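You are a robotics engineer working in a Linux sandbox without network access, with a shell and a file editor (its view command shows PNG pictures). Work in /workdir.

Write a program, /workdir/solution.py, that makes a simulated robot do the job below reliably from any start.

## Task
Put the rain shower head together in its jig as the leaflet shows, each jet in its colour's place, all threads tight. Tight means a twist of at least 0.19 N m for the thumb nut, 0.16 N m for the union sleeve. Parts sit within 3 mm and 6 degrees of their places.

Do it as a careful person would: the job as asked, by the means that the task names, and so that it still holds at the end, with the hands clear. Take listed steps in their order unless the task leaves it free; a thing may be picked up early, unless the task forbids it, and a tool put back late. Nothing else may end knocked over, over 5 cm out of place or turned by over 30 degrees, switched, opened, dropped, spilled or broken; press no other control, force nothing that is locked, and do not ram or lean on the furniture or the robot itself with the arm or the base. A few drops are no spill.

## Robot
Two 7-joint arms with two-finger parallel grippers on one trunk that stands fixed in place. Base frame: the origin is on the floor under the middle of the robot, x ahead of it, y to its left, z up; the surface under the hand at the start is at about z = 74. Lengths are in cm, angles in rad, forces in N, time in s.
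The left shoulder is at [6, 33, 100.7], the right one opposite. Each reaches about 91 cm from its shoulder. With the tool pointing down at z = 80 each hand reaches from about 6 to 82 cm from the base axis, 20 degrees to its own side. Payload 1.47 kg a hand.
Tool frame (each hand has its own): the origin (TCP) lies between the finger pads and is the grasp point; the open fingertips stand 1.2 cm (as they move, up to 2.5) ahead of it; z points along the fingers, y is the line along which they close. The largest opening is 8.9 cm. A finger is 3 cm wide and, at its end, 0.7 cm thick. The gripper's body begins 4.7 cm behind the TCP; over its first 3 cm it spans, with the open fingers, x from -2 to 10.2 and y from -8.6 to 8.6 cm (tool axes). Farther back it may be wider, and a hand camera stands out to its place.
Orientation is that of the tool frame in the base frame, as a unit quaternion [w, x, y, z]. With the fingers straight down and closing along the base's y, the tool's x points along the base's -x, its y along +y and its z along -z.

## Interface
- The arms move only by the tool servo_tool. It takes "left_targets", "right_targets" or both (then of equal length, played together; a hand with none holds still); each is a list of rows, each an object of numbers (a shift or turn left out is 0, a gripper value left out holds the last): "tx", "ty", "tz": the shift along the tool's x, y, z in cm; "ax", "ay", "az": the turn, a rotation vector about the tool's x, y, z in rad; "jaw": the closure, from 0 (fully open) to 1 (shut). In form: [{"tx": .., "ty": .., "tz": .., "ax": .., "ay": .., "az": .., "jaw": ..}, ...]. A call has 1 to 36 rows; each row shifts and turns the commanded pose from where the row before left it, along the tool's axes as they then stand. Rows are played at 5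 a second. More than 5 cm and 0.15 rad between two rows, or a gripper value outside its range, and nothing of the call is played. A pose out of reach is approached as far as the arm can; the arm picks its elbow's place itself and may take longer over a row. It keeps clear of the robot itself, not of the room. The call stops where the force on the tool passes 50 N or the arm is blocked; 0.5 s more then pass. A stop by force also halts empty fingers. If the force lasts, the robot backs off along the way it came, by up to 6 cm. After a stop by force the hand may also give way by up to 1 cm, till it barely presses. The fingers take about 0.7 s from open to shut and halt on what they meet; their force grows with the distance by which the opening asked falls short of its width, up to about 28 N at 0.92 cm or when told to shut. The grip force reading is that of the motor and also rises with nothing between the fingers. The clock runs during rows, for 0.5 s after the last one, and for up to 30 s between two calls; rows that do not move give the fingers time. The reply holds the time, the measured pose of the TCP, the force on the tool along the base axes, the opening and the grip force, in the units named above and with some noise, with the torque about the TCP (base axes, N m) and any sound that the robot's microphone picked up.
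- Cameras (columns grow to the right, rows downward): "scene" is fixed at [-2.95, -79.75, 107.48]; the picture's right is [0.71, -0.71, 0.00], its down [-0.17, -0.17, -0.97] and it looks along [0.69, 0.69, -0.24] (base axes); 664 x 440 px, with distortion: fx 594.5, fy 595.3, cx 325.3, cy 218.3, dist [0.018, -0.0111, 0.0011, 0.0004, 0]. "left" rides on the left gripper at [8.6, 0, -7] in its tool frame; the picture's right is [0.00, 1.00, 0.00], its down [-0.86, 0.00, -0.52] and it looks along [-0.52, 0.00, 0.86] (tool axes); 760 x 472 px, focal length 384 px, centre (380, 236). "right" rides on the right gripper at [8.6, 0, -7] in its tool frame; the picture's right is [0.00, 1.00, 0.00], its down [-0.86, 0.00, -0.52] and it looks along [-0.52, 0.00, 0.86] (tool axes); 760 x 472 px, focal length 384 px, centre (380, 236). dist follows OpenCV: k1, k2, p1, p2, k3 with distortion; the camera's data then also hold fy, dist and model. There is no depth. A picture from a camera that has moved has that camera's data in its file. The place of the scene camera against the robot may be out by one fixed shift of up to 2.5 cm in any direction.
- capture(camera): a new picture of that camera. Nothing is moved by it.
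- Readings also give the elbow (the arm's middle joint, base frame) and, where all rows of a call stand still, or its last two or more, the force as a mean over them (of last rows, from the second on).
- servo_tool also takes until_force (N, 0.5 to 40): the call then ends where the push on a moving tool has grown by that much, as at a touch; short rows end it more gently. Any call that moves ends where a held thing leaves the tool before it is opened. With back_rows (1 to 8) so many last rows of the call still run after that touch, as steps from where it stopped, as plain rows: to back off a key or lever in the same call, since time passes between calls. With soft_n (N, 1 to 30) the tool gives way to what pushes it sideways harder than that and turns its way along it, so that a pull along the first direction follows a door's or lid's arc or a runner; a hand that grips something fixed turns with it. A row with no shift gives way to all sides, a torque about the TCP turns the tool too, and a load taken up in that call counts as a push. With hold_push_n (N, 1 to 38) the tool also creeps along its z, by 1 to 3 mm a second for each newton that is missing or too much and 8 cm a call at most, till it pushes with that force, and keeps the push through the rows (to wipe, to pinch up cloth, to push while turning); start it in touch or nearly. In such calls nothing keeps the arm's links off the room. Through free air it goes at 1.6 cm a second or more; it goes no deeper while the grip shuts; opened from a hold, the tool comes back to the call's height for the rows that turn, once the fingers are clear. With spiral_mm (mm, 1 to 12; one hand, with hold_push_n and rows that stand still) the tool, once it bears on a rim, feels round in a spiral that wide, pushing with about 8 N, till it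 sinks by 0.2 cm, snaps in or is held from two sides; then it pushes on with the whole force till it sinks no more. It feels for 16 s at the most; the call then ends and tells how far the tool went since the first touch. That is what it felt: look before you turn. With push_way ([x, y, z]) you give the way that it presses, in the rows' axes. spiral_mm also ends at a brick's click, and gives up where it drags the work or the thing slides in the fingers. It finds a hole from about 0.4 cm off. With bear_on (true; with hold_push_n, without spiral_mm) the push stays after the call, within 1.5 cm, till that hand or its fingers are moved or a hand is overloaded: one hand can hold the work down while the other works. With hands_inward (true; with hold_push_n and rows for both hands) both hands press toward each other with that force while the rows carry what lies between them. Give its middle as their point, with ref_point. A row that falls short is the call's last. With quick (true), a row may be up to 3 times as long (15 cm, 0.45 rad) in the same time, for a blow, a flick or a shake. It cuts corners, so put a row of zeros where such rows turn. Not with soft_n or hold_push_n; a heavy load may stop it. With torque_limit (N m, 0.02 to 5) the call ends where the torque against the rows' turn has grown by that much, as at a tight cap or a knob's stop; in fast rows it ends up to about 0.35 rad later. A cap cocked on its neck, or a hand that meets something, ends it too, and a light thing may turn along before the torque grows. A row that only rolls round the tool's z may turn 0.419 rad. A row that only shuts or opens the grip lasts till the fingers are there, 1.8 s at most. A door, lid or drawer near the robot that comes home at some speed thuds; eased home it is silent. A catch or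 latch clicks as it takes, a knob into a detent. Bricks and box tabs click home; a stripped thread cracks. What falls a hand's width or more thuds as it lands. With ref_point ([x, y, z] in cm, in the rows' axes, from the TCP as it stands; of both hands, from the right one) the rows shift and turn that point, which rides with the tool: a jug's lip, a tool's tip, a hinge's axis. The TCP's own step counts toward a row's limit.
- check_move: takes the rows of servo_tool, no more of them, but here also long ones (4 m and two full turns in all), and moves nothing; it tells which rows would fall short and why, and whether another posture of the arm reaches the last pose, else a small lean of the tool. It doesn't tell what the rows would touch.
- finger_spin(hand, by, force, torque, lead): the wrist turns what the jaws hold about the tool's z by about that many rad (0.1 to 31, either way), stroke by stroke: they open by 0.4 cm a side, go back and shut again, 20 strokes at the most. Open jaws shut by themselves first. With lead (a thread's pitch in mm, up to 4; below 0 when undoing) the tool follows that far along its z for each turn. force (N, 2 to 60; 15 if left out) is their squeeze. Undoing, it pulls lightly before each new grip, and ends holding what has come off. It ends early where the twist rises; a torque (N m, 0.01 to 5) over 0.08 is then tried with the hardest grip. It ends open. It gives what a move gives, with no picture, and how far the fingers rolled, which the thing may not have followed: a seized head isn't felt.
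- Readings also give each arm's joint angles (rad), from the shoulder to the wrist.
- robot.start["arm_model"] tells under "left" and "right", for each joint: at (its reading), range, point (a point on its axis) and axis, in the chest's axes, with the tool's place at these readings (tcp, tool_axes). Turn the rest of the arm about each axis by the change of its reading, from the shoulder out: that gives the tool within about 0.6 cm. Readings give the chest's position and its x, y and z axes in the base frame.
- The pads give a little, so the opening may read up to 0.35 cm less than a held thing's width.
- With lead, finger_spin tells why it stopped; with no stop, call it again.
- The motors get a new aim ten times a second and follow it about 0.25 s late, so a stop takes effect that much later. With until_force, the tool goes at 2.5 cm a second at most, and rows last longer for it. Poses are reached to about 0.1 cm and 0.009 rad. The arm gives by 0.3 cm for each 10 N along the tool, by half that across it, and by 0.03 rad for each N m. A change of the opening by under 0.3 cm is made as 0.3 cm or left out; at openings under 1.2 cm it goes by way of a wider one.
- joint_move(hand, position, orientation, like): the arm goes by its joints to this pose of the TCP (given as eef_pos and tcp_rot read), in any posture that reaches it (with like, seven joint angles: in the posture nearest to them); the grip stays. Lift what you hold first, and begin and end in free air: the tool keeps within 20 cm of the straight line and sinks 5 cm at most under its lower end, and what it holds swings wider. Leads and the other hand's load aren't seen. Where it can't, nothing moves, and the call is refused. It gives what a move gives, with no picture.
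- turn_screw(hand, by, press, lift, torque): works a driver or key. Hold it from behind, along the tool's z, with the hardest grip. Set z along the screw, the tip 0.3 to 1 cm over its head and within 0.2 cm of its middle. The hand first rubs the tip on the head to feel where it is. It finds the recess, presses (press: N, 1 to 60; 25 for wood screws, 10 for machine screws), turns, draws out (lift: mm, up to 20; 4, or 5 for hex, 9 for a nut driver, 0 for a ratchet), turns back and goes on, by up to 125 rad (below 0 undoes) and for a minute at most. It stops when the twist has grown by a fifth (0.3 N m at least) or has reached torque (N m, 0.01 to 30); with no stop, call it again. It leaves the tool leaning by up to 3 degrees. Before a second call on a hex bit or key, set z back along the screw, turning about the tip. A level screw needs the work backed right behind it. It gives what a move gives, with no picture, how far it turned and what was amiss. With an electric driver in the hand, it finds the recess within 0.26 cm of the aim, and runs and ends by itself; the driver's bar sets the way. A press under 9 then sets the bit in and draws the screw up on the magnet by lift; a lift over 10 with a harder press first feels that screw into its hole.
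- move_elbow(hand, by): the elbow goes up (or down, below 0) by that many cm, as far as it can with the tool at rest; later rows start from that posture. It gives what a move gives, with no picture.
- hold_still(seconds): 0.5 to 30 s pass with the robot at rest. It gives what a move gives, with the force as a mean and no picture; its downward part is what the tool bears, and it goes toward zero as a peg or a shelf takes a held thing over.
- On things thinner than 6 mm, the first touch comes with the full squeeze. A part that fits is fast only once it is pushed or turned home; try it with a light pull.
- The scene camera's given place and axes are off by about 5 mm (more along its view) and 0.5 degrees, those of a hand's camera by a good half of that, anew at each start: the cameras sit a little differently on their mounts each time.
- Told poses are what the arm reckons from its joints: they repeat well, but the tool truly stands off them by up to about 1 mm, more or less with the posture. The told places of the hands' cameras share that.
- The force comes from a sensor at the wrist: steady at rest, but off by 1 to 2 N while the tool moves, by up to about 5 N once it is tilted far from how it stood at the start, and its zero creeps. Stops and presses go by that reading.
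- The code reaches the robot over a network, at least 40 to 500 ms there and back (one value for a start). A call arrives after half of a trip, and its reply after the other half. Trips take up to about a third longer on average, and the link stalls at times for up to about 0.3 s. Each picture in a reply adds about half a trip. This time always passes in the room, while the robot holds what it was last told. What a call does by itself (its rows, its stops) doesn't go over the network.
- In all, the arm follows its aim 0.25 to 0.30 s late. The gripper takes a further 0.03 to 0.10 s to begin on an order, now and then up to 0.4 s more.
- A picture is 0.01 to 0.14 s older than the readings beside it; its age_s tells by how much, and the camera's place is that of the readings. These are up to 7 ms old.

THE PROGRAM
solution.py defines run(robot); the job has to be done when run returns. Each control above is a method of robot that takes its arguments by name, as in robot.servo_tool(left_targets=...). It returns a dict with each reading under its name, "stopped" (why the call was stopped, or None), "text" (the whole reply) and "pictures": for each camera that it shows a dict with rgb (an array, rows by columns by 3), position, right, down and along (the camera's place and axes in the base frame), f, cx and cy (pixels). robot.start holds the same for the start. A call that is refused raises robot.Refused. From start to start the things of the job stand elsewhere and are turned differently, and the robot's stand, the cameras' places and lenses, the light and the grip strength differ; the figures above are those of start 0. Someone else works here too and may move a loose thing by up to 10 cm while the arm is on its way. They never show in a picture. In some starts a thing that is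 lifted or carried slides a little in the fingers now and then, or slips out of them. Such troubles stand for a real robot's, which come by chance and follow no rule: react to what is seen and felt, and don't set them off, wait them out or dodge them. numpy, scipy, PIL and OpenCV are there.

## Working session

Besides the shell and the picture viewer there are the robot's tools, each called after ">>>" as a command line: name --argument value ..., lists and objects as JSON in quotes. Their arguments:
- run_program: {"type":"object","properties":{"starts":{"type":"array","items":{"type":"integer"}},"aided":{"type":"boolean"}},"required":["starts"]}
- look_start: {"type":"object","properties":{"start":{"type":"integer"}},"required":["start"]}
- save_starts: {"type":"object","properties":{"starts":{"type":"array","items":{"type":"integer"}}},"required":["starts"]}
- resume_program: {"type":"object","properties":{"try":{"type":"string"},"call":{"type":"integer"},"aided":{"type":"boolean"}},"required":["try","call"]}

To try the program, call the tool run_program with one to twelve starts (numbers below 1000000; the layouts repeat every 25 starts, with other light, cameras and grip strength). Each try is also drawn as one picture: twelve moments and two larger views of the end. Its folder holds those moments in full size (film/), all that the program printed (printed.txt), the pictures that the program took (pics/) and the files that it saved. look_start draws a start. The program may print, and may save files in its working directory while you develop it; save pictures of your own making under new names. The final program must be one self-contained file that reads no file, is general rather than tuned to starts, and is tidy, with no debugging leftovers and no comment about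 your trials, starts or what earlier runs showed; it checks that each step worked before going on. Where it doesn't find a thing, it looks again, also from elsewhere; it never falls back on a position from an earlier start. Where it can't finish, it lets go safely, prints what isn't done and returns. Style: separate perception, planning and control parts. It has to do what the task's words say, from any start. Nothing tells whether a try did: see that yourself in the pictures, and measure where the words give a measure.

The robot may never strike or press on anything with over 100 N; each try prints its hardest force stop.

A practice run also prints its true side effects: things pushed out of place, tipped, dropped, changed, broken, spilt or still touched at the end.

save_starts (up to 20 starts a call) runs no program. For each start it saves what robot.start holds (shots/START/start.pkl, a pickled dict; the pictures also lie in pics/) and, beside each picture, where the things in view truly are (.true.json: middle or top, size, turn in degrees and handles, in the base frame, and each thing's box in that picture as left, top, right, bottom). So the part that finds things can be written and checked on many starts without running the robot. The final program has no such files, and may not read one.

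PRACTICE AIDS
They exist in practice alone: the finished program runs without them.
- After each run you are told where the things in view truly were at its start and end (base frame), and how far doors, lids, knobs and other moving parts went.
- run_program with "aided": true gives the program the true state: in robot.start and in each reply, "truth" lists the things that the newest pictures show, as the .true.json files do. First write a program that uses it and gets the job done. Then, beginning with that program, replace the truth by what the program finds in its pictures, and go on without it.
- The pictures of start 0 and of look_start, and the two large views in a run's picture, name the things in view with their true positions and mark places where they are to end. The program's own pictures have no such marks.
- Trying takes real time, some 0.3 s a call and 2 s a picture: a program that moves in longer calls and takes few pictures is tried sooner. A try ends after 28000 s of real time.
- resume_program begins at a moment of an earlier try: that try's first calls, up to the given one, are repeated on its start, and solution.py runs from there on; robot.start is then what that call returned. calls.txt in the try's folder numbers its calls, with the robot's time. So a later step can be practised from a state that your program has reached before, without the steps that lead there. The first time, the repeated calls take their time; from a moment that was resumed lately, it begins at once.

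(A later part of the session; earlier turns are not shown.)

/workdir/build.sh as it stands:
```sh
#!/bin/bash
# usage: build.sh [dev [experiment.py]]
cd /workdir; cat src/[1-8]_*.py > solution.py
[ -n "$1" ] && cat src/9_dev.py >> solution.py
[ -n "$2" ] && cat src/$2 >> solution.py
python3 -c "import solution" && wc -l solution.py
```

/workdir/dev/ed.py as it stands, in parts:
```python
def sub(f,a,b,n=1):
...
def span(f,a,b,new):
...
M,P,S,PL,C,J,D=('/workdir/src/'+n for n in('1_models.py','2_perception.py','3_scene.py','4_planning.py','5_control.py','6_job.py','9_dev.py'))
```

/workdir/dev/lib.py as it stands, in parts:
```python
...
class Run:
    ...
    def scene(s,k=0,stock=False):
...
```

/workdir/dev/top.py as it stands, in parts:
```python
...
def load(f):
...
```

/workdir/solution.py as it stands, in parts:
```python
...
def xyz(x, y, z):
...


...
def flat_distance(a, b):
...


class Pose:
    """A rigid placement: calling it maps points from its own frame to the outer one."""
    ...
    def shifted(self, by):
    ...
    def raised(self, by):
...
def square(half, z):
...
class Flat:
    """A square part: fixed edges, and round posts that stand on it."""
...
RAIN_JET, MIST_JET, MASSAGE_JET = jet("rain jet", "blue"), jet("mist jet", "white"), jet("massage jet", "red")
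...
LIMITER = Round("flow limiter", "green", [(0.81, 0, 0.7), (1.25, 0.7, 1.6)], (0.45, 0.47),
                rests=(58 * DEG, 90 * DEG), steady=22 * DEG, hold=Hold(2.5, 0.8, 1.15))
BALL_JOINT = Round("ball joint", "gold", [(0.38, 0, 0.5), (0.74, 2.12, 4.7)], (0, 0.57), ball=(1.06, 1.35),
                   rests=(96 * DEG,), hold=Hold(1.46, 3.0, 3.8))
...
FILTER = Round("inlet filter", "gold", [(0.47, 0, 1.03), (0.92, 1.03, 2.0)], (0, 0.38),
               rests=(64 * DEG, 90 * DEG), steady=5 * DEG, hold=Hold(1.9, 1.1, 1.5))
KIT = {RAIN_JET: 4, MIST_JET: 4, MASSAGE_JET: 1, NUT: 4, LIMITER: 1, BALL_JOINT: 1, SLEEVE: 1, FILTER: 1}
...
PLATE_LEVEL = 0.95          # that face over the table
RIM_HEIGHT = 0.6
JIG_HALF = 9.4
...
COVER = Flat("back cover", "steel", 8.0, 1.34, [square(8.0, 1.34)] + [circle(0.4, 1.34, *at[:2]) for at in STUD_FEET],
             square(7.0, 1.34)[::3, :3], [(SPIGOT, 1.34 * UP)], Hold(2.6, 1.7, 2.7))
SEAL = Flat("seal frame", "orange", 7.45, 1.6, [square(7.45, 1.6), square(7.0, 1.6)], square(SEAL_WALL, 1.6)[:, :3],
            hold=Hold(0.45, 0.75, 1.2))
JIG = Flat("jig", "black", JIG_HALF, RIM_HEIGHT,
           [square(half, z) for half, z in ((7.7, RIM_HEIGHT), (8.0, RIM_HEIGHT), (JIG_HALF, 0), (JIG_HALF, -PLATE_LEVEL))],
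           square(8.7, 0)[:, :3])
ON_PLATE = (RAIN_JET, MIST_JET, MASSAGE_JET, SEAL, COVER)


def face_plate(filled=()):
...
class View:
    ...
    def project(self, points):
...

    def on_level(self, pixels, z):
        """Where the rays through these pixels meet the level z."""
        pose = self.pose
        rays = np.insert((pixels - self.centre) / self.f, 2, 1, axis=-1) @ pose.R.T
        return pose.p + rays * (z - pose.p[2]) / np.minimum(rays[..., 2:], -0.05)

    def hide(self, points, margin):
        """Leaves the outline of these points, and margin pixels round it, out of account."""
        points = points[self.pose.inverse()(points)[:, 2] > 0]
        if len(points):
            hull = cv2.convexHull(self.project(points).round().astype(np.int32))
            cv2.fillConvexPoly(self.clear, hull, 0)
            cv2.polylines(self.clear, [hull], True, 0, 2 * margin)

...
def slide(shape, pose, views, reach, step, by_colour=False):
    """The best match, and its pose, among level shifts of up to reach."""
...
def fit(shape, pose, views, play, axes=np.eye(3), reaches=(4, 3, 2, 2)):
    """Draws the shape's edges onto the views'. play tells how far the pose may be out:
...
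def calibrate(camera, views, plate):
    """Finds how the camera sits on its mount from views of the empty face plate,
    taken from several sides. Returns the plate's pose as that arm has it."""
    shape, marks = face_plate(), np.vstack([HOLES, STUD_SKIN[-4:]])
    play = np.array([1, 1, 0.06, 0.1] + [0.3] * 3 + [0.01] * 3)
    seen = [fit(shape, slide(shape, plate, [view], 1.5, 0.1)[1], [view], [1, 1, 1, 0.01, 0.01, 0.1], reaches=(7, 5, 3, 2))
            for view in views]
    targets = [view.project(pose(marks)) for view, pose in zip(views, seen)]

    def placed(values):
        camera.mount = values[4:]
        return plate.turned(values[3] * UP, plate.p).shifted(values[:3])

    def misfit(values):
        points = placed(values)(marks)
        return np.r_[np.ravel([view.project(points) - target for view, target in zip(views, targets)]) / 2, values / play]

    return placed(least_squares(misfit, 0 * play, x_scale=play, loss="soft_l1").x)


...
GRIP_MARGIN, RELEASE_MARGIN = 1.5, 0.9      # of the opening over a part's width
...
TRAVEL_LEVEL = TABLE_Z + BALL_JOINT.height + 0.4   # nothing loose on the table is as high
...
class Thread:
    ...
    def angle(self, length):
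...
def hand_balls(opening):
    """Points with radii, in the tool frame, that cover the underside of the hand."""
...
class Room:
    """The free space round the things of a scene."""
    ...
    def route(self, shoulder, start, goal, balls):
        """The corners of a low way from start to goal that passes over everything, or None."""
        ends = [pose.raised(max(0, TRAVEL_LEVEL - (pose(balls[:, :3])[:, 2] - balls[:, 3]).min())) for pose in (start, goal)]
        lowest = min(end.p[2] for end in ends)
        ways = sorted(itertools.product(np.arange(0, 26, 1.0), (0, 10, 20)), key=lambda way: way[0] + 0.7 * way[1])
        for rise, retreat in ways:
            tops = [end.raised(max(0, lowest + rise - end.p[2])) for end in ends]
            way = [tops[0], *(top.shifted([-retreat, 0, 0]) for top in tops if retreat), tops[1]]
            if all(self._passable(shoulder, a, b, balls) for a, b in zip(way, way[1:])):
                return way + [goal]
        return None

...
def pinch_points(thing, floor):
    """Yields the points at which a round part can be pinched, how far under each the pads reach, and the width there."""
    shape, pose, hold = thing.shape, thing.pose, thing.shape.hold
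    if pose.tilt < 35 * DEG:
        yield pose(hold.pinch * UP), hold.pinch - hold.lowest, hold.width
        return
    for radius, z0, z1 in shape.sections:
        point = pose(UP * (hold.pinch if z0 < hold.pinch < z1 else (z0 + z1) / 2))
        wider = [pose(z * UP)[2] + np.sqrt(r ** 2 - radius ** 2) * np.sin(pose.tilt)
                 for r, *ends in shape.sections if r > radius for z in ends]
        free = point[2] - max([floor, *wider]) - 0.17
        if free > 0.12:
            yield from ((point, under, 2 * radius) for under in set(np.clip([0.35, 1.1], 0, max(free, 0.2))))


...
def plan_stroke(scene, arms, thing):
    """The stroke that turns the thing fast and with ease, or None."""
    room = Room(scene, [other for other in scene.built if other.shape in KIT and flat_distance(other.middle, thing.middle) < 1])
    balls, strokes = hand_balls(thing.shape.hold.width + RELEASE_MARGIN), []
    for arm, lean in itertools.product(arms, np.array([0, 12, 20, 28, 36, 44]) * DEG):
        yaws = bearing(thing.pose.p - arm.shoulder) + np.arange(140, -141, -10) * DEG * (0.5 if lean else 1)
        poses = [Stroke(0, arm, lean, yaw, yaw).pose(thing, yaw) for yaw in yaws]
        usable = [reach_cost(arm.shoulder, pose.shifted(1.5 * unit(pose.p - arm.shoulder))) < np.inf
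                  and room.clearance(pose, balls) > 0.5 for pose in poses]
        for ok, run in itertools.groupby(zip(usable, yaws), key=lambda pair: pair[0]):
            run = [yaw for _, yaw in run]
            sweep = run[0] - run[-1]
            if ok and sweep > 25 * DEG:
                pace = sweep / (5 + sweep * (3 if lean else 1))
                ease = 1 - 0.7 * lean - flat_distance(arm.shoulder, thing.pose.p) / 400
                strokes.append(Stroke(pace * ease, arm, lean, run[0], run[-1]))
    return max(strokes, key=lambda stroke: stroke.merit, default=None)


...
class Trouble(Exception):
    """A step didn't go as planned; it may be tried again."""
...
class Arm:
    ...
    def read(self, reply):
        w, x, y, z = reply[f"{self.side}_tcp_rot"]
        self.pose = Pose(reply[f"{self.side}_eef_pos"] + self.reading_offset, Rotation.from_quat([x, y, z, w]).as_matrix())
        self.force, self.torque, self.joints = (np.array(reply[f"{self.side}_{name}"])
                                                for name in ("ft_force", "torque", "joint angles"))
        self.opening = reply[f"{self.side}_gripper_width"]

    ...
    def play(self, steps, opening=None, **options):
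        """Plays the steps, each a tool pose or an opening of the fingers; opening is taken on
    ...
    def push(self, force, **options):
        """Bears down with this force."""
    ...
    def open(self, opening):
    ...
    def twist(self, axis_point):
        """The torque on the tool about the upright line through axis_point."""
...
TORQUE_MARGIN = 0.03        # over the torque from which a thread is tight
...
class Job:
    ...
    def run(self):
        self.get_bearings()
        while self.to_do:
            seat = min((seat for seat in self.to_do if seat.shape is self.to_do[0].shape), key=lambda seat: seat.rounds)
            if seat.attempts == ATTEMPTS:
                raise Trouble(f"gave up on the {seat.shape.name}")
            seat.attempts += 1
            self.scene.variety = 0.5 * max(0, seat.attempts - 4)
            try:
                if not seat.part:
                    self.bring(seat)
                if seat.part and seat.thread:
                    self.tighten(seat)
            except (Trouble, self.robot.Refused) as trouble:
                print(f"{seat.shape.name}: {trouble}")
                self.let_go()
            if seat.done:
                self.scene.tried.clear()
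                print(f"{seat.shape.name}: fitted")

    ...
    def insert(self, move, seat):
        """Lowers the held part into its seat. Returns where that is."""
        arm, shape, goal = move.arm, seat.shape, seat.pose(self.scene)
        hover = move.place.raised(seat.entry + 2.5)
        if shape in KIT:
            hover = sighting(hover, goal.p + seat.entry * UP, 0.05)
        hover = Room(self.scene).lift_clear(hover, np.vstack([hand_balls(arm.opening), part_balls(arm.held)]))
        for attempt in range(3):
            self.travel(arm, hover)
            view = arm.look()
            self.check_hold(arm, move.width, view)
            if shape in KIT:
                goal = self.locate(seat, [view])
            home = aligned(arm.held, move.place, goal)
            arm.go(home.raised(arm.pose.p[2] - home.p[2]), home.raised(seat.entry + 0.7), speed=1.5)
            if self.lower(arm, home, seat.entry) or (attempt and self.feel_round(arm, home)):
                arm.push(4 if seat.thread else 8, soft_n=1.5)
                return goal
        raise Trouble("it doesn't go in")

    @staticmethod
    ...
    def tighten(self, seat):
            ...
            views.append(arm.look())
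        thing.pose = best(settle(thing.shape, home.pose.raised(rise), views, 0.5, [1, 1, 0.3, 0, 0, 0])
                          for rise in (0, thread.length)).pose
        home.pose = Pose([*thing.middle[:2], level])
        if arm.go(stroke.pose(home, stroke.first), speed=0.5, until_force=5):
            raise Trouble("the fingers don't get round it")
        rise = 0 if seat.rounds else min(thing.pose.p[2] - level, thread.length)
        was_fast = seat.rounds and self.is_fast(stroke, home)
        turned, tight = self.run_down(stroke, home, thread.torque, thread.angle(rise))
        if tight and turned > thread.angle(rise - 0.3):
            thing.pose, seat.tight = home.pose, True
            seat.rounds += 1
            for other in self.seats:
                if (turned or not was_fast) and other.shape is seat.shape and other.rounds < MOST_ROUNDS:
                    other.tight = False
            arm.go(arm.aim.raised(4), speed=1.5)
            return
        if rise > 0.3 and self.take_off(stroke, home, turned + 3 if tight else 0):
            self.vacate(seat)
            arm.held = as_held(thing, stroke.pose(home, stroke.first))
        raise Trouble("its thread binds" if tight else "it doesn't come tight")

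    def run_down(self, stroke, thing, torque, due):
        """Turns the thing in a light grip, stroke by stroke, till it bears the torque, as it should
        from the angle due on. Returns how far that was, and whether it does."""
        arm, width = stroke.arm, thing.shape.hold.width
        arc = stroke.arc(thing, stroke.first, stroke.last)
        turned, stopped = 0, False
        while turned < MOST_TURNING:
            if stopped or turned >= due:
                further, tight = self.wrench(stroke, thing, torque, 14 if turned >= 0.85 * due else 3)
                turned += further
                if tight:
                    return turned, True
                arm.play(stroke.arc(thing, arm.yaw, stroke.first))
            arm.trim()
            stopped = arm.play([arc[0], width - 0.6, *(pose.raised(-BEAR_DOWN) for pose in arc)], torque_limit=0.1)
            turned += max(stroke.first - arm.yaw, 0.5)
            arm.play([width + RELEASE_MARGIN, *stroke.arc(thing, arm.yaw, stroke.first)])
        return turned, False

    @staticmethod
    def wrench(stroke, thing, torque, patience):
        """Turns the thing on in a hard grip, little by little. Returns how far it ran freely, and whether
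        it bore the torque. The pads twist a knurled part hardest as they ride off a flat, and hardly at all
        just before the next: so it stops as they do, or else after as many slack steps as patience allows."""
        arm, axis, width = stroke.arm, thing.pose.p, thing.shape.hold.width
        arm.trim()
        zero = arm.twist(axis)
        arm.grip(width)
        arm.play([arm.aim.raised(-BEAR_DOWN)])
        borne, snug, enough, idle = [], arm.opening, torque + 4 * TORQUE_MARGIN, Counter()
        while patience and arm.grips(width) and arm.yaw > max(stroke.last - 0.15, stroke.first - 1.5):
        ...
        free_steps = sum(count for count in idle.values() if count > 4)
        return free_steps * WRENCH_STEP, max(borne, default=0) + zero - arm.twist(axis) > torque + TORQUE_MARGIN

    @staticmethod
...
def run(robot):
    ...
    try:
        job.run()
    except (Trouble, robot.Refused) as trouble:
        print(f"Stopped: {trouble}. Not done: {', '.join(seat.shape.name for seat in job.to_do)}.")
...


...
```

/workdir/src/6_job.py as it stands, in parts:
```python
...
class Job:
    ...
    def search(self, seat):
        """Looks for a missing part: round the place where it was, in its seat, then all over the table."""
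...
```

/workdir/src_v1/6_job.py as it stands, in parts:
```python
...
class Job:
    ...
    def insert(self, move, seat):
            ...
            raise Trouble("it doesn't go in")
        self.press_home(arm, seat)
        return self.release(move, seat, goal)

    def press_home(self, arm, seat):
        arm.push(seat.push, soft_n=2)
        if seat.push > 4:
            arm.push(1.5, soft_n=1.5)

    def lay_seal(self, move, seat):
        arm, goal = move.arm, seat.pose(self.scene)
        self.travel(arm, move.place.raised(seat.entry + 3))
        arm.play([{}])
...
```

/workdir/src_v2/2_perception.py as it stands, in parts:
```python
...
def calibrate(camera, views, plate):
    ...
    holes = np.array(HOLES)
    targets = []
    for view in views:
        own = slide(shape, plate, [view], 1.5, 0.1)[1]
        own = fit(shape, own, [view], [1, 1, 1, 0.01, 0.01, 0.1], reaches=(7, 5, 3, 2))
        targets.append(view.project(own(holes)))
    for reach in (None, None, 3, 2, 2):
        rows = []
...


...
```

```bash
cd /workdir && grep -n "inlet filter\|pipe end" runs/029_start217/log.txt | cut -c1-220; L=$(grep -n "pipe end" runs/029_start217/log.txt | tail -1 | cut -d: -f1); sed -n "$L,\$p" runs/029_start217/log.txt | cut -c1-170 | head -14
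```

```text
43: SEE #48 stock inlet filter [51.20 -28.16 74.00] tilt 0.0 yaw -0.0 score 0.90  TRUE-est [0.10 0.16 -0.00] tilt 0 yaw -130.0
1121: SEE #1002 insert/locate pipe end [71.68 -3.21 83.37] tilt 0.0 yaw 0.3 score 0.68 d [-0.02 0.11 0.00] 
1210: SEE #1084 pick inhand[-2.20 -0.04 7.50] inlet filter [51.21 -28.17 74.00] tilt 0.0 yaw -0.0 score 0.94 d [0.01 -0.01 0.00] TRUE-est [0.09 0.17 -0.00] tilt 0 yaw -130.0
1214: SEE #1088 pick inhand[-0.82 -0.19 2.89] inlet filter [51.22 -28.22 74.00] tilt 0.0 yaw 0.0 score 0.78 d [0.00 -0.02 -0.00] TRUE-est [0.09 0.21 -0.00] tilt 0 yaw -130.0
1217: SEE #1091 slid inlet filter [68.82 -4.93 86.81] tilt 0.0 yaw 30.1 score 0.86 d [0.00 0.00 0.00] TRUE-est [0.08 0.23 -0.02] tilt 0 yaw -100.0
1218: SEE #1091 insert/locate pipe end [71.77 -3.22 83.37] tilt 0.0 yaw 0.3 score 0.84 d [0.08 0.10 0.00] 
1226: SEE #1099 confirm inlet filter [71.79 -3.20 83.34] tilt 0.0 yaw 0.3 score 0.89 d [0.02 0.02 0.00] TRUE-est [0.11 0.20 -0.14] tilt 0 yaw -100.0
1227:inlet filter: fitted
 SEE #1091 insert/locate pipe end [71.77 -3.22 83.37] tilt 0.0 yaw 0.3 score 0.84 d [0.08 0.10 0.00] 
  #1092 2193.4 insert r n7  [71.64 -3.29 89.02] [30 20] F [-0.5  0.4 -0.8] Tz -0.04 w 1.89 25.6 J [ 0.2  0.7  0.3  1.4 -0.2  0.7  0. ]   
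  #1093 2194.5 insert/lower r n1  [71.69 -3.29 88.72] [30 20] F [-0.4  0.2 -0.6] Tz -0.03 w 1.89 26.7 J [ 0.2  0.7  0.3  1.4 -0.2  0.7  0. ]   
  #1094 2198.8 insert/lower r n16 {'until_force': 3} [71.64 -3.25 87.25] [30 20] F [-0.2  0.3 -0.1] Tz -0.02 w 1.89 26.3 J [ 0.2  0.7  0.3  1.4 -0.2  0.7  0. ] STOP the f
  #1095 2200.7 insert r n5 {'hold_push_n': 8, 'soft_n': 1.5} [71.75 -3.21 87.23] [30 20] F [-1.6 -0.6  7.9] Tz -0.04 w 1.89 25.5 J [ 0.2  0.8  0.3  1.4 -0.2  0.7  0. ]   
  #1096 2202.4  r n1  [71.72 -3.22 87.22] [30 20] F [-0.3  0.4 -0.9] Tz -0.04 w 2.81 0.1 J [ 0.2  0.8  0.3  1.4 -0.2  0.7  0. ]   
  #1097 2204.2  r n5  [71.67 -3.30 90.46] [30 20] F [-0.3 -0.1 -1.1] Tz -0.02 w 2.81 0.0 J [ 0.2  0.7  0.3  1.4 -0.2  0.8  0. ]   
  #1098 2205.2  r n1  [71.68 -3.31 90.43] [30 20] F [-0.3 -0.1 -1. ] Tz -0.01 w 2.81 0.0 J [ 0.2  0.7  0.3  1.4 -0.2  0.8  0. ]   
 SEE #1099 confirm inlet filter [71.79 -3.20 83.34] tilt 0.0 yaw 0.3 score 0.89 d [0.02 0.02 0.00] TRUE-est [0.11 0.20 -0.14] tilt 0 yaw -100.0
inlet filter: fitted
  #1100 2207.0 let_go r n1  [71.64 -3.31 90.44] [30 20] F [-0.4 -0.1 -1. ] Tz -0.02 w 3.67 0.0 J [ 0.2  0.7  0.3  1.4 -0.2  0.8  0. ]   
  #1101 2208.4 let_go r n3  [71.57 -3.26 95.45] [30 20] F [-0.5  0.  -1.2] Tz -0.02 w 3.67 0.0 J [ 0.2  0.7  0.3  1.3 -0.2  0.9 -0. ]   
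  #1102 2212.1 let_go/retire r n14  [59.14 -56.10 90.13] [-20   0] F [-0.7  0.1 -0.3] Tz -0.02 w 3.67 0.0 J [-0.4  0.4 -0.1  1.7  0.   1.1 -0.1]   
real 4400.9615268707275 cpu 41.554747081
```

```bash
cd /workdir && rm -rf src_v5 && cp -r src src_v5 && cat dev/ed.py && python3 - <<'E'
exec(open('/workdir/dev/ed.py').read())
sub(J,'''                arm.push(4 if seat.thread else 8, soft_n=1.5)
                return goal
        raise Trouble("it doesn't go in")
''','''                self.press_home(arm, seat)
                return goal
        raise Trouble("it doesn't go in")

    def press_home(self, arm, seat):
        """Presses the held part down. Stacked parts are also eased toward their axis, as their play adds up."""
        arm.push(4 if seat.thread else 8, soft_n=1.5)
        if seat.shape in STACKED:
            off = seat.pose(self.scene).p - arm.pose(arm.held.pose.p)
            arm.play([arm.aim.shifted(xyz(*np.clip(off[:2], -0.12, 0.12), 0))])
''')
sub(M,'''ON_PLATE = (RAIN_JET, MIST_JET, MASSAGE_JET, SEAL, COVER)
''','''ON_PLATE = (RAIN_JET, MIST_JET, MASSAGE_JET, SEAL, COVER)
STACKED = (LIMITER, BALL_JOINT, FILTER)
''')
sub(M,'''JIG = Flat("jig", "black", JIG_HALF, RIM_HEIGHT,
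           [square(half, z) for half, z in ((7.7, RIM_HEIGHT), (8.0, RIM_HEIGHT), (JIG_HALF, 0), (JIG_HALF, -PLATE_LEVEL))],
''','''JIG = Flat("jig", "black", JIG_HALF, RIM_HEIGHT,
           [square(7.7, RIM_HEIGHT), square(8.0, RIM_HEIGHT), square(JIG_HALF, 0), square(JIG_HALF, -PLATE_LEVEL)],
''')
sub(P,'''    seen = [fit(shape, slide(shape, plate, [view], 1.5, 0.1)[1], [view], [1, 1, 1, 0.01, 0.01, 0.1], reaches=(7, 5, 3, 2))
            for view in views]
    targets = [view.project(pose(marks)) for view, pose in zip(views, seen)]
''','''    targets = []
    for view in views:
        seen = slide(shape, plate, [view], 1.5, 0.1)[1]
        seen = fit(shape, seen, [view], [1, 1, 1, 0.01, 0.01, 0.1], reaches=(7, 5, 3, 2))
        targets.append(view.project(seen(marks)))
''')
sub(P,'''        return np.r_[np.ravel([view.project(points) - target for view, target in zip(views, targets)]) / 2, values / play]
''','''        errors = [view.project(points) - target for view, target in zip(views, targets)]
        return np.r_[np.ravel(errors) / 2, values / play]
''')
sub(PL,'''        ends = [pose.raised(max(0, TRAVEL_LEVEL - (pose(balls[:, :3])[:, 2] - balls[:, 3]).min())) for pose in (start, goal)]
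''','''        ends = [pose.raised(max(0, TRAVEL_LEVEL - (pose(balls[:, :3])[:, 2] - balls[:, 3]).min()))
                for pose in (start, goal)]
''')
sub(PL,'''    """Yields the points at which a round part can be pinched, how far under each the pads reach, and the width there."""
''','''    """Yields each point at which a round part can be pinched, how far under it the pads reach, and the width."""
''')
sub(PL,'''    room = Room(scene, [other for other in scene.built if other.shape in KIT and flat_distance(other.middle, thing.middle) < 1])
    balls, strokes = hand_balls(thing.shape.hold.width + RELEASE_MARGIN), []
''','''    in_line = [other for other in scene.built if other.shape in KIT and flat_distance(other.middle, thing.middle) < 1]
    room, balls, strokes = Room(scene, in_line), hand_balls(thing.shape.hold.width + RELEASE_MARGIN), []
''')
sub(C,'''        self.pose = Pose(reply[f"{self.side}_eef_pos"] + self.reading_offset, Rotation.from_quat([x, y, z, w]).as_matrix())
''','''        rotation = Rotation.from_quat([x, y, z, w]).as_matrix()
        self.pose = Pose(reply[f"{self.side}_eef_pos"] + self.reading_offset, rotation)
''')
sub(J,'''        turned, tight = self.run_down(stroke, home, thread.torque, thread.angle(rise))
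        if tight and turned > thread.angle(rise - 0.3):
''','''        turned, borne = self.run_down(stroke, home, thread.torque, thread.angle(rise))
        if borne and turned > thread.angle(rise - 0.3):
            print(f"{thing.shape.name}: bears {borne:.2f} N m after {turned / (2 * np.pi):.1f} turns")
''')
sub(J,'''turned + 3 if tight else 0''','''turned + 3 if borne else 0''')
sub(J,'''"its thread binds" if tight else''','''"its thread binds" if borne else''')
sub(J,'''        from the angle due on. Returns how far that was, and whether it does."""''','''        from the angle due on. Returns how far that was, and what it bears, or None if too little."""''')
sub(J,'''                further, tight = self.wrench(stroke, thing, torque, 14 if turned >= 0.85 * due else 3)
                turned += further
                if tight:
                    return turned, True
''','''                further, borne = self.wrench(stroke, thing, torque, 14 if turned >= 0.85 * due else 3)
                turned += further
                if borne > torque + TORQUE_MARGIN:
                    return turned, borne
''')
sub(J,'''        return turned, False
''','''        return turned, None
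''')
sub(J,'''Returns how far it ran freely, and whether
        it bore the torque. The pads''','''Returns how far it ran freely, and the
        twist that it bore. The pads''')
sub(J,'''max(borne, default=0) + zero - arm.twist(axis) > torque + TORQUE_MARGIN
''','''max(borne, default=0) + zero - arm.twist(axis)
''')
E
./build.sh && awk 'length>120{print FILENAME":"FNR": "length}' solution.py; python3 - <<'E'
import ast,re,collections
s=open('/workdir/solution.py').read(); t=ast.parse(s)
use=collections.Counter()
defs=set()
for n in ast.walk(t):
    if isinstance(n,ast.Name):
        if isinstance(n.ctx,ast.Load): use[n.id]+=1
        else: defs.add(n.id)
    elif isinstance(n,ast.Attribute):
        if isinstance(n.ctx,ast.Load): use[n.attr]+=1
        else: defs.add(n.attr)
    elif isinstance(n,(ast.FunctionDef,ast.ClassDef)): defs.add(n.name)
    elif isinstance(n,(ast.Import,ast.ImportFrom)):
        for a in n.names: defs.add(a.asname or a.name)
print('unused',[d for d in defs if not use[d]])
for f in ast.walk(t):
    if isinstance(f,ast.FunctionDef):
        loads={n.id for n in ast.walk(f) if isinstance(n,ast.Name) and isinstance(n.ctx,ast.Load)}
        st={n.id for n in ast.walk(f) if isinstance(n,ast.Name) and not isinstance(n.ctx,ast.Load)}|{a.arg for a in f.args.args}
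        u=st-loads-{'_'}
        if u: print(f.name,u)
E
```

```text
def sub(f,a,b,n=1):
    s=open(f).read(); assert s.count(a)>=1,(f,a); open(f,'w').write(s.replace(a,b) if n==0 else s.replace(a,b,n))
def span(f,a,b,new):
    s=open(f).read(); i=s.index(a); j=s.index(b,i+1) if b else len(s); open(f,'w').write(s[:i]+new+s[j:])
M,P,S,PL,C,J,D=('/workdir/src/'+n for n in('1_models.py','2_perception.py','3_scene.py','4_planning.py','5_control.py','6_job.py','9_dev.py'))
2057 solution.py
unused ['__call__', '__init__', '_', 'on_level', '__matmul__']
skin {'eye'}
```

```bash
cd /workdir && python3 - <<'E'
exec(open('/workdir/dev/ed.py').read())
span(P,'    def on_level(self','    def hide(self','')
sub(J,'''            except (Trouble, self.robot.Refused) as trouble:
                print(f"{seat.shape.name}: {trouble}")''','''            except (Trouble, self.robot.Refused, ValueError) as trouble:
                print(f"{seat.shape.name}: {trouble}")''')
sub(J,'''    except (Trouble, robot.Refused) as trouble:''','''    except (Trouble, robot.Refused, ValueError) as trouble:''')
E
./build.sh; tail -12 solution.py; ls runs/029_start217/pics | head -8; ls start0/pics
```

```text
2051 solution.py
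            arm.trim()
            arm.play([0, *arc[::-1]])
        return arm.grip(width) and not arm.go(arm.aim.raised(1.5), speed=0.15, until_force=3)


def run(robot):
    job = Job(robot)
    try:
        job.run()
    except (Trouble, robot.Refused, ValueError) as trouble:
        print(f"Stopped: {trouble}. Not done: {', '.join(seat.shape.name for seat in job.to_do)}.")
    job.let_go()
000_left.json
000_left.png
000_right.json
000_right.png
000_scene.json
000_scene.png
007_right.json
007_right.png
000_left.json
000_left.png
000_right.json
000_right.png
000_scene.json
000_scene.png
```

```bash
cd /workdir && python3 - <<'E'
import cv2,glob,numpy as np
f=sorted(glob.glob('runs/029_start217/pics/*.png'))
print(len(f),[x.split('/')[-1] for x in f[:14]])
ims=[cv2.imread(x) for x in f[:14]]
ims=[i[::-1,::-1] for i in ims if i.shape[1]==760]
cv2.imwrite('/tmp/m.png',np.vstack([np.hstack([cv2.resize(i,(380,236)) for i in ims[k:k+4]]) for k in(2,6)]))
E
```

```text
125 ['000_left.png', '000_right.png', '000_scene.png', '007_right.png', '010_right.png', '012_right.png', '015_right.png', '019_left.png', '021_left.png', '024_left.png', '026_left.png', '030_left.png', '036_left.png', '042_left.png']
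```

View /workdir/start0/pics/000_scene.png

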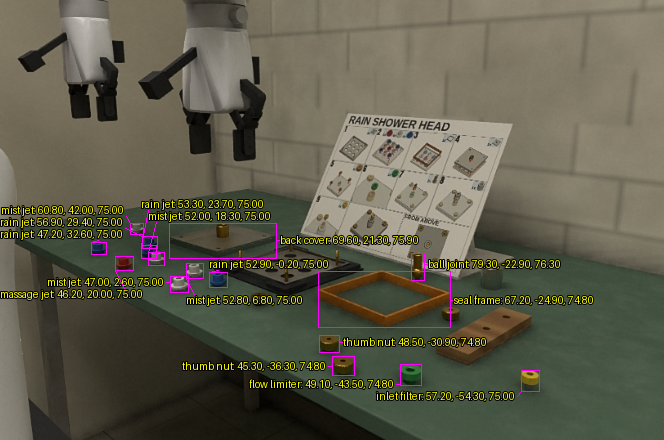

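```bash
cd /workdir && python3 - <<'E'
import cv2,glob,json,pickle,numpy as np,re
tiles={}
for d in sorted(glob.glob('runs/02[0-9]*'))[::-1]:
    n=int(re.search(r'start(\d+)',d).group(1))
    if n%25 in tiles: continue
    try: st=pickle.load(open(d+'/dev.pkl','rb'))['stocks'][0]
    except Exception as e: continue
    p,R=st[4],st[5]
    s,a=np.meshgrid(np.linspace(26.5,16.5,200),np.linspace(12,-1,260),indexing='ij')
    sl=np.radians(63); P=np.stack([s*np.cos(sl),a,s*np.sin(sl)],-1)@R.T+p
    best=None
    for f in sorted(glob.glob(d+'/pics/*.json')):
        if 'true' in f: continue
        j=json.load(open(f))
        if 'position' not in j: continue
        Rm=np.column_stack([j[k] for k in('right','down','along')]); L=(P[::199,::259]-j['position'])@Rm
        if (L[...,2]<1).any(): continue
        u=j['f']*L[...,:2]/L[...,2:]+[j['cx'],j['cy']]
        if (u<0).any() or (u>[2*j['cx'],2*j['cy']]).any(): continue
        area=cv2.contourArea(u.reshape(-1,2)[[0,1,3,2]].astype(np.float32))
        if not best or area>best[0]: best=(area,f,j,Rm)
    if not best: continue
    _,f,j,Rm=best; L=(P-j['position'])@Rm; u=(j['f']*L[...,:2]/L[...,2:]+[j['cx'],j['cy']]).astype(np.float32)
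    t=cv2.remap(cv2.imread(f[:-4]+'png'),u[...,0],u[...,1],cv2.INTER_CUBIC); cv2.putText(t,str(n),(2,195),0,0.5,(0,0,255)); tiles[n%25]=t
T=[tiles.get(k,np.zeros((200,260,3),np.uint8)) for k in range(25)]
cv2.imwrite('/tmp/m.png',np.vstack([np.hstack(T[k:k+5]) for k in range(0,25,5)])); print(len(tiles))
E
```

```text
25
```

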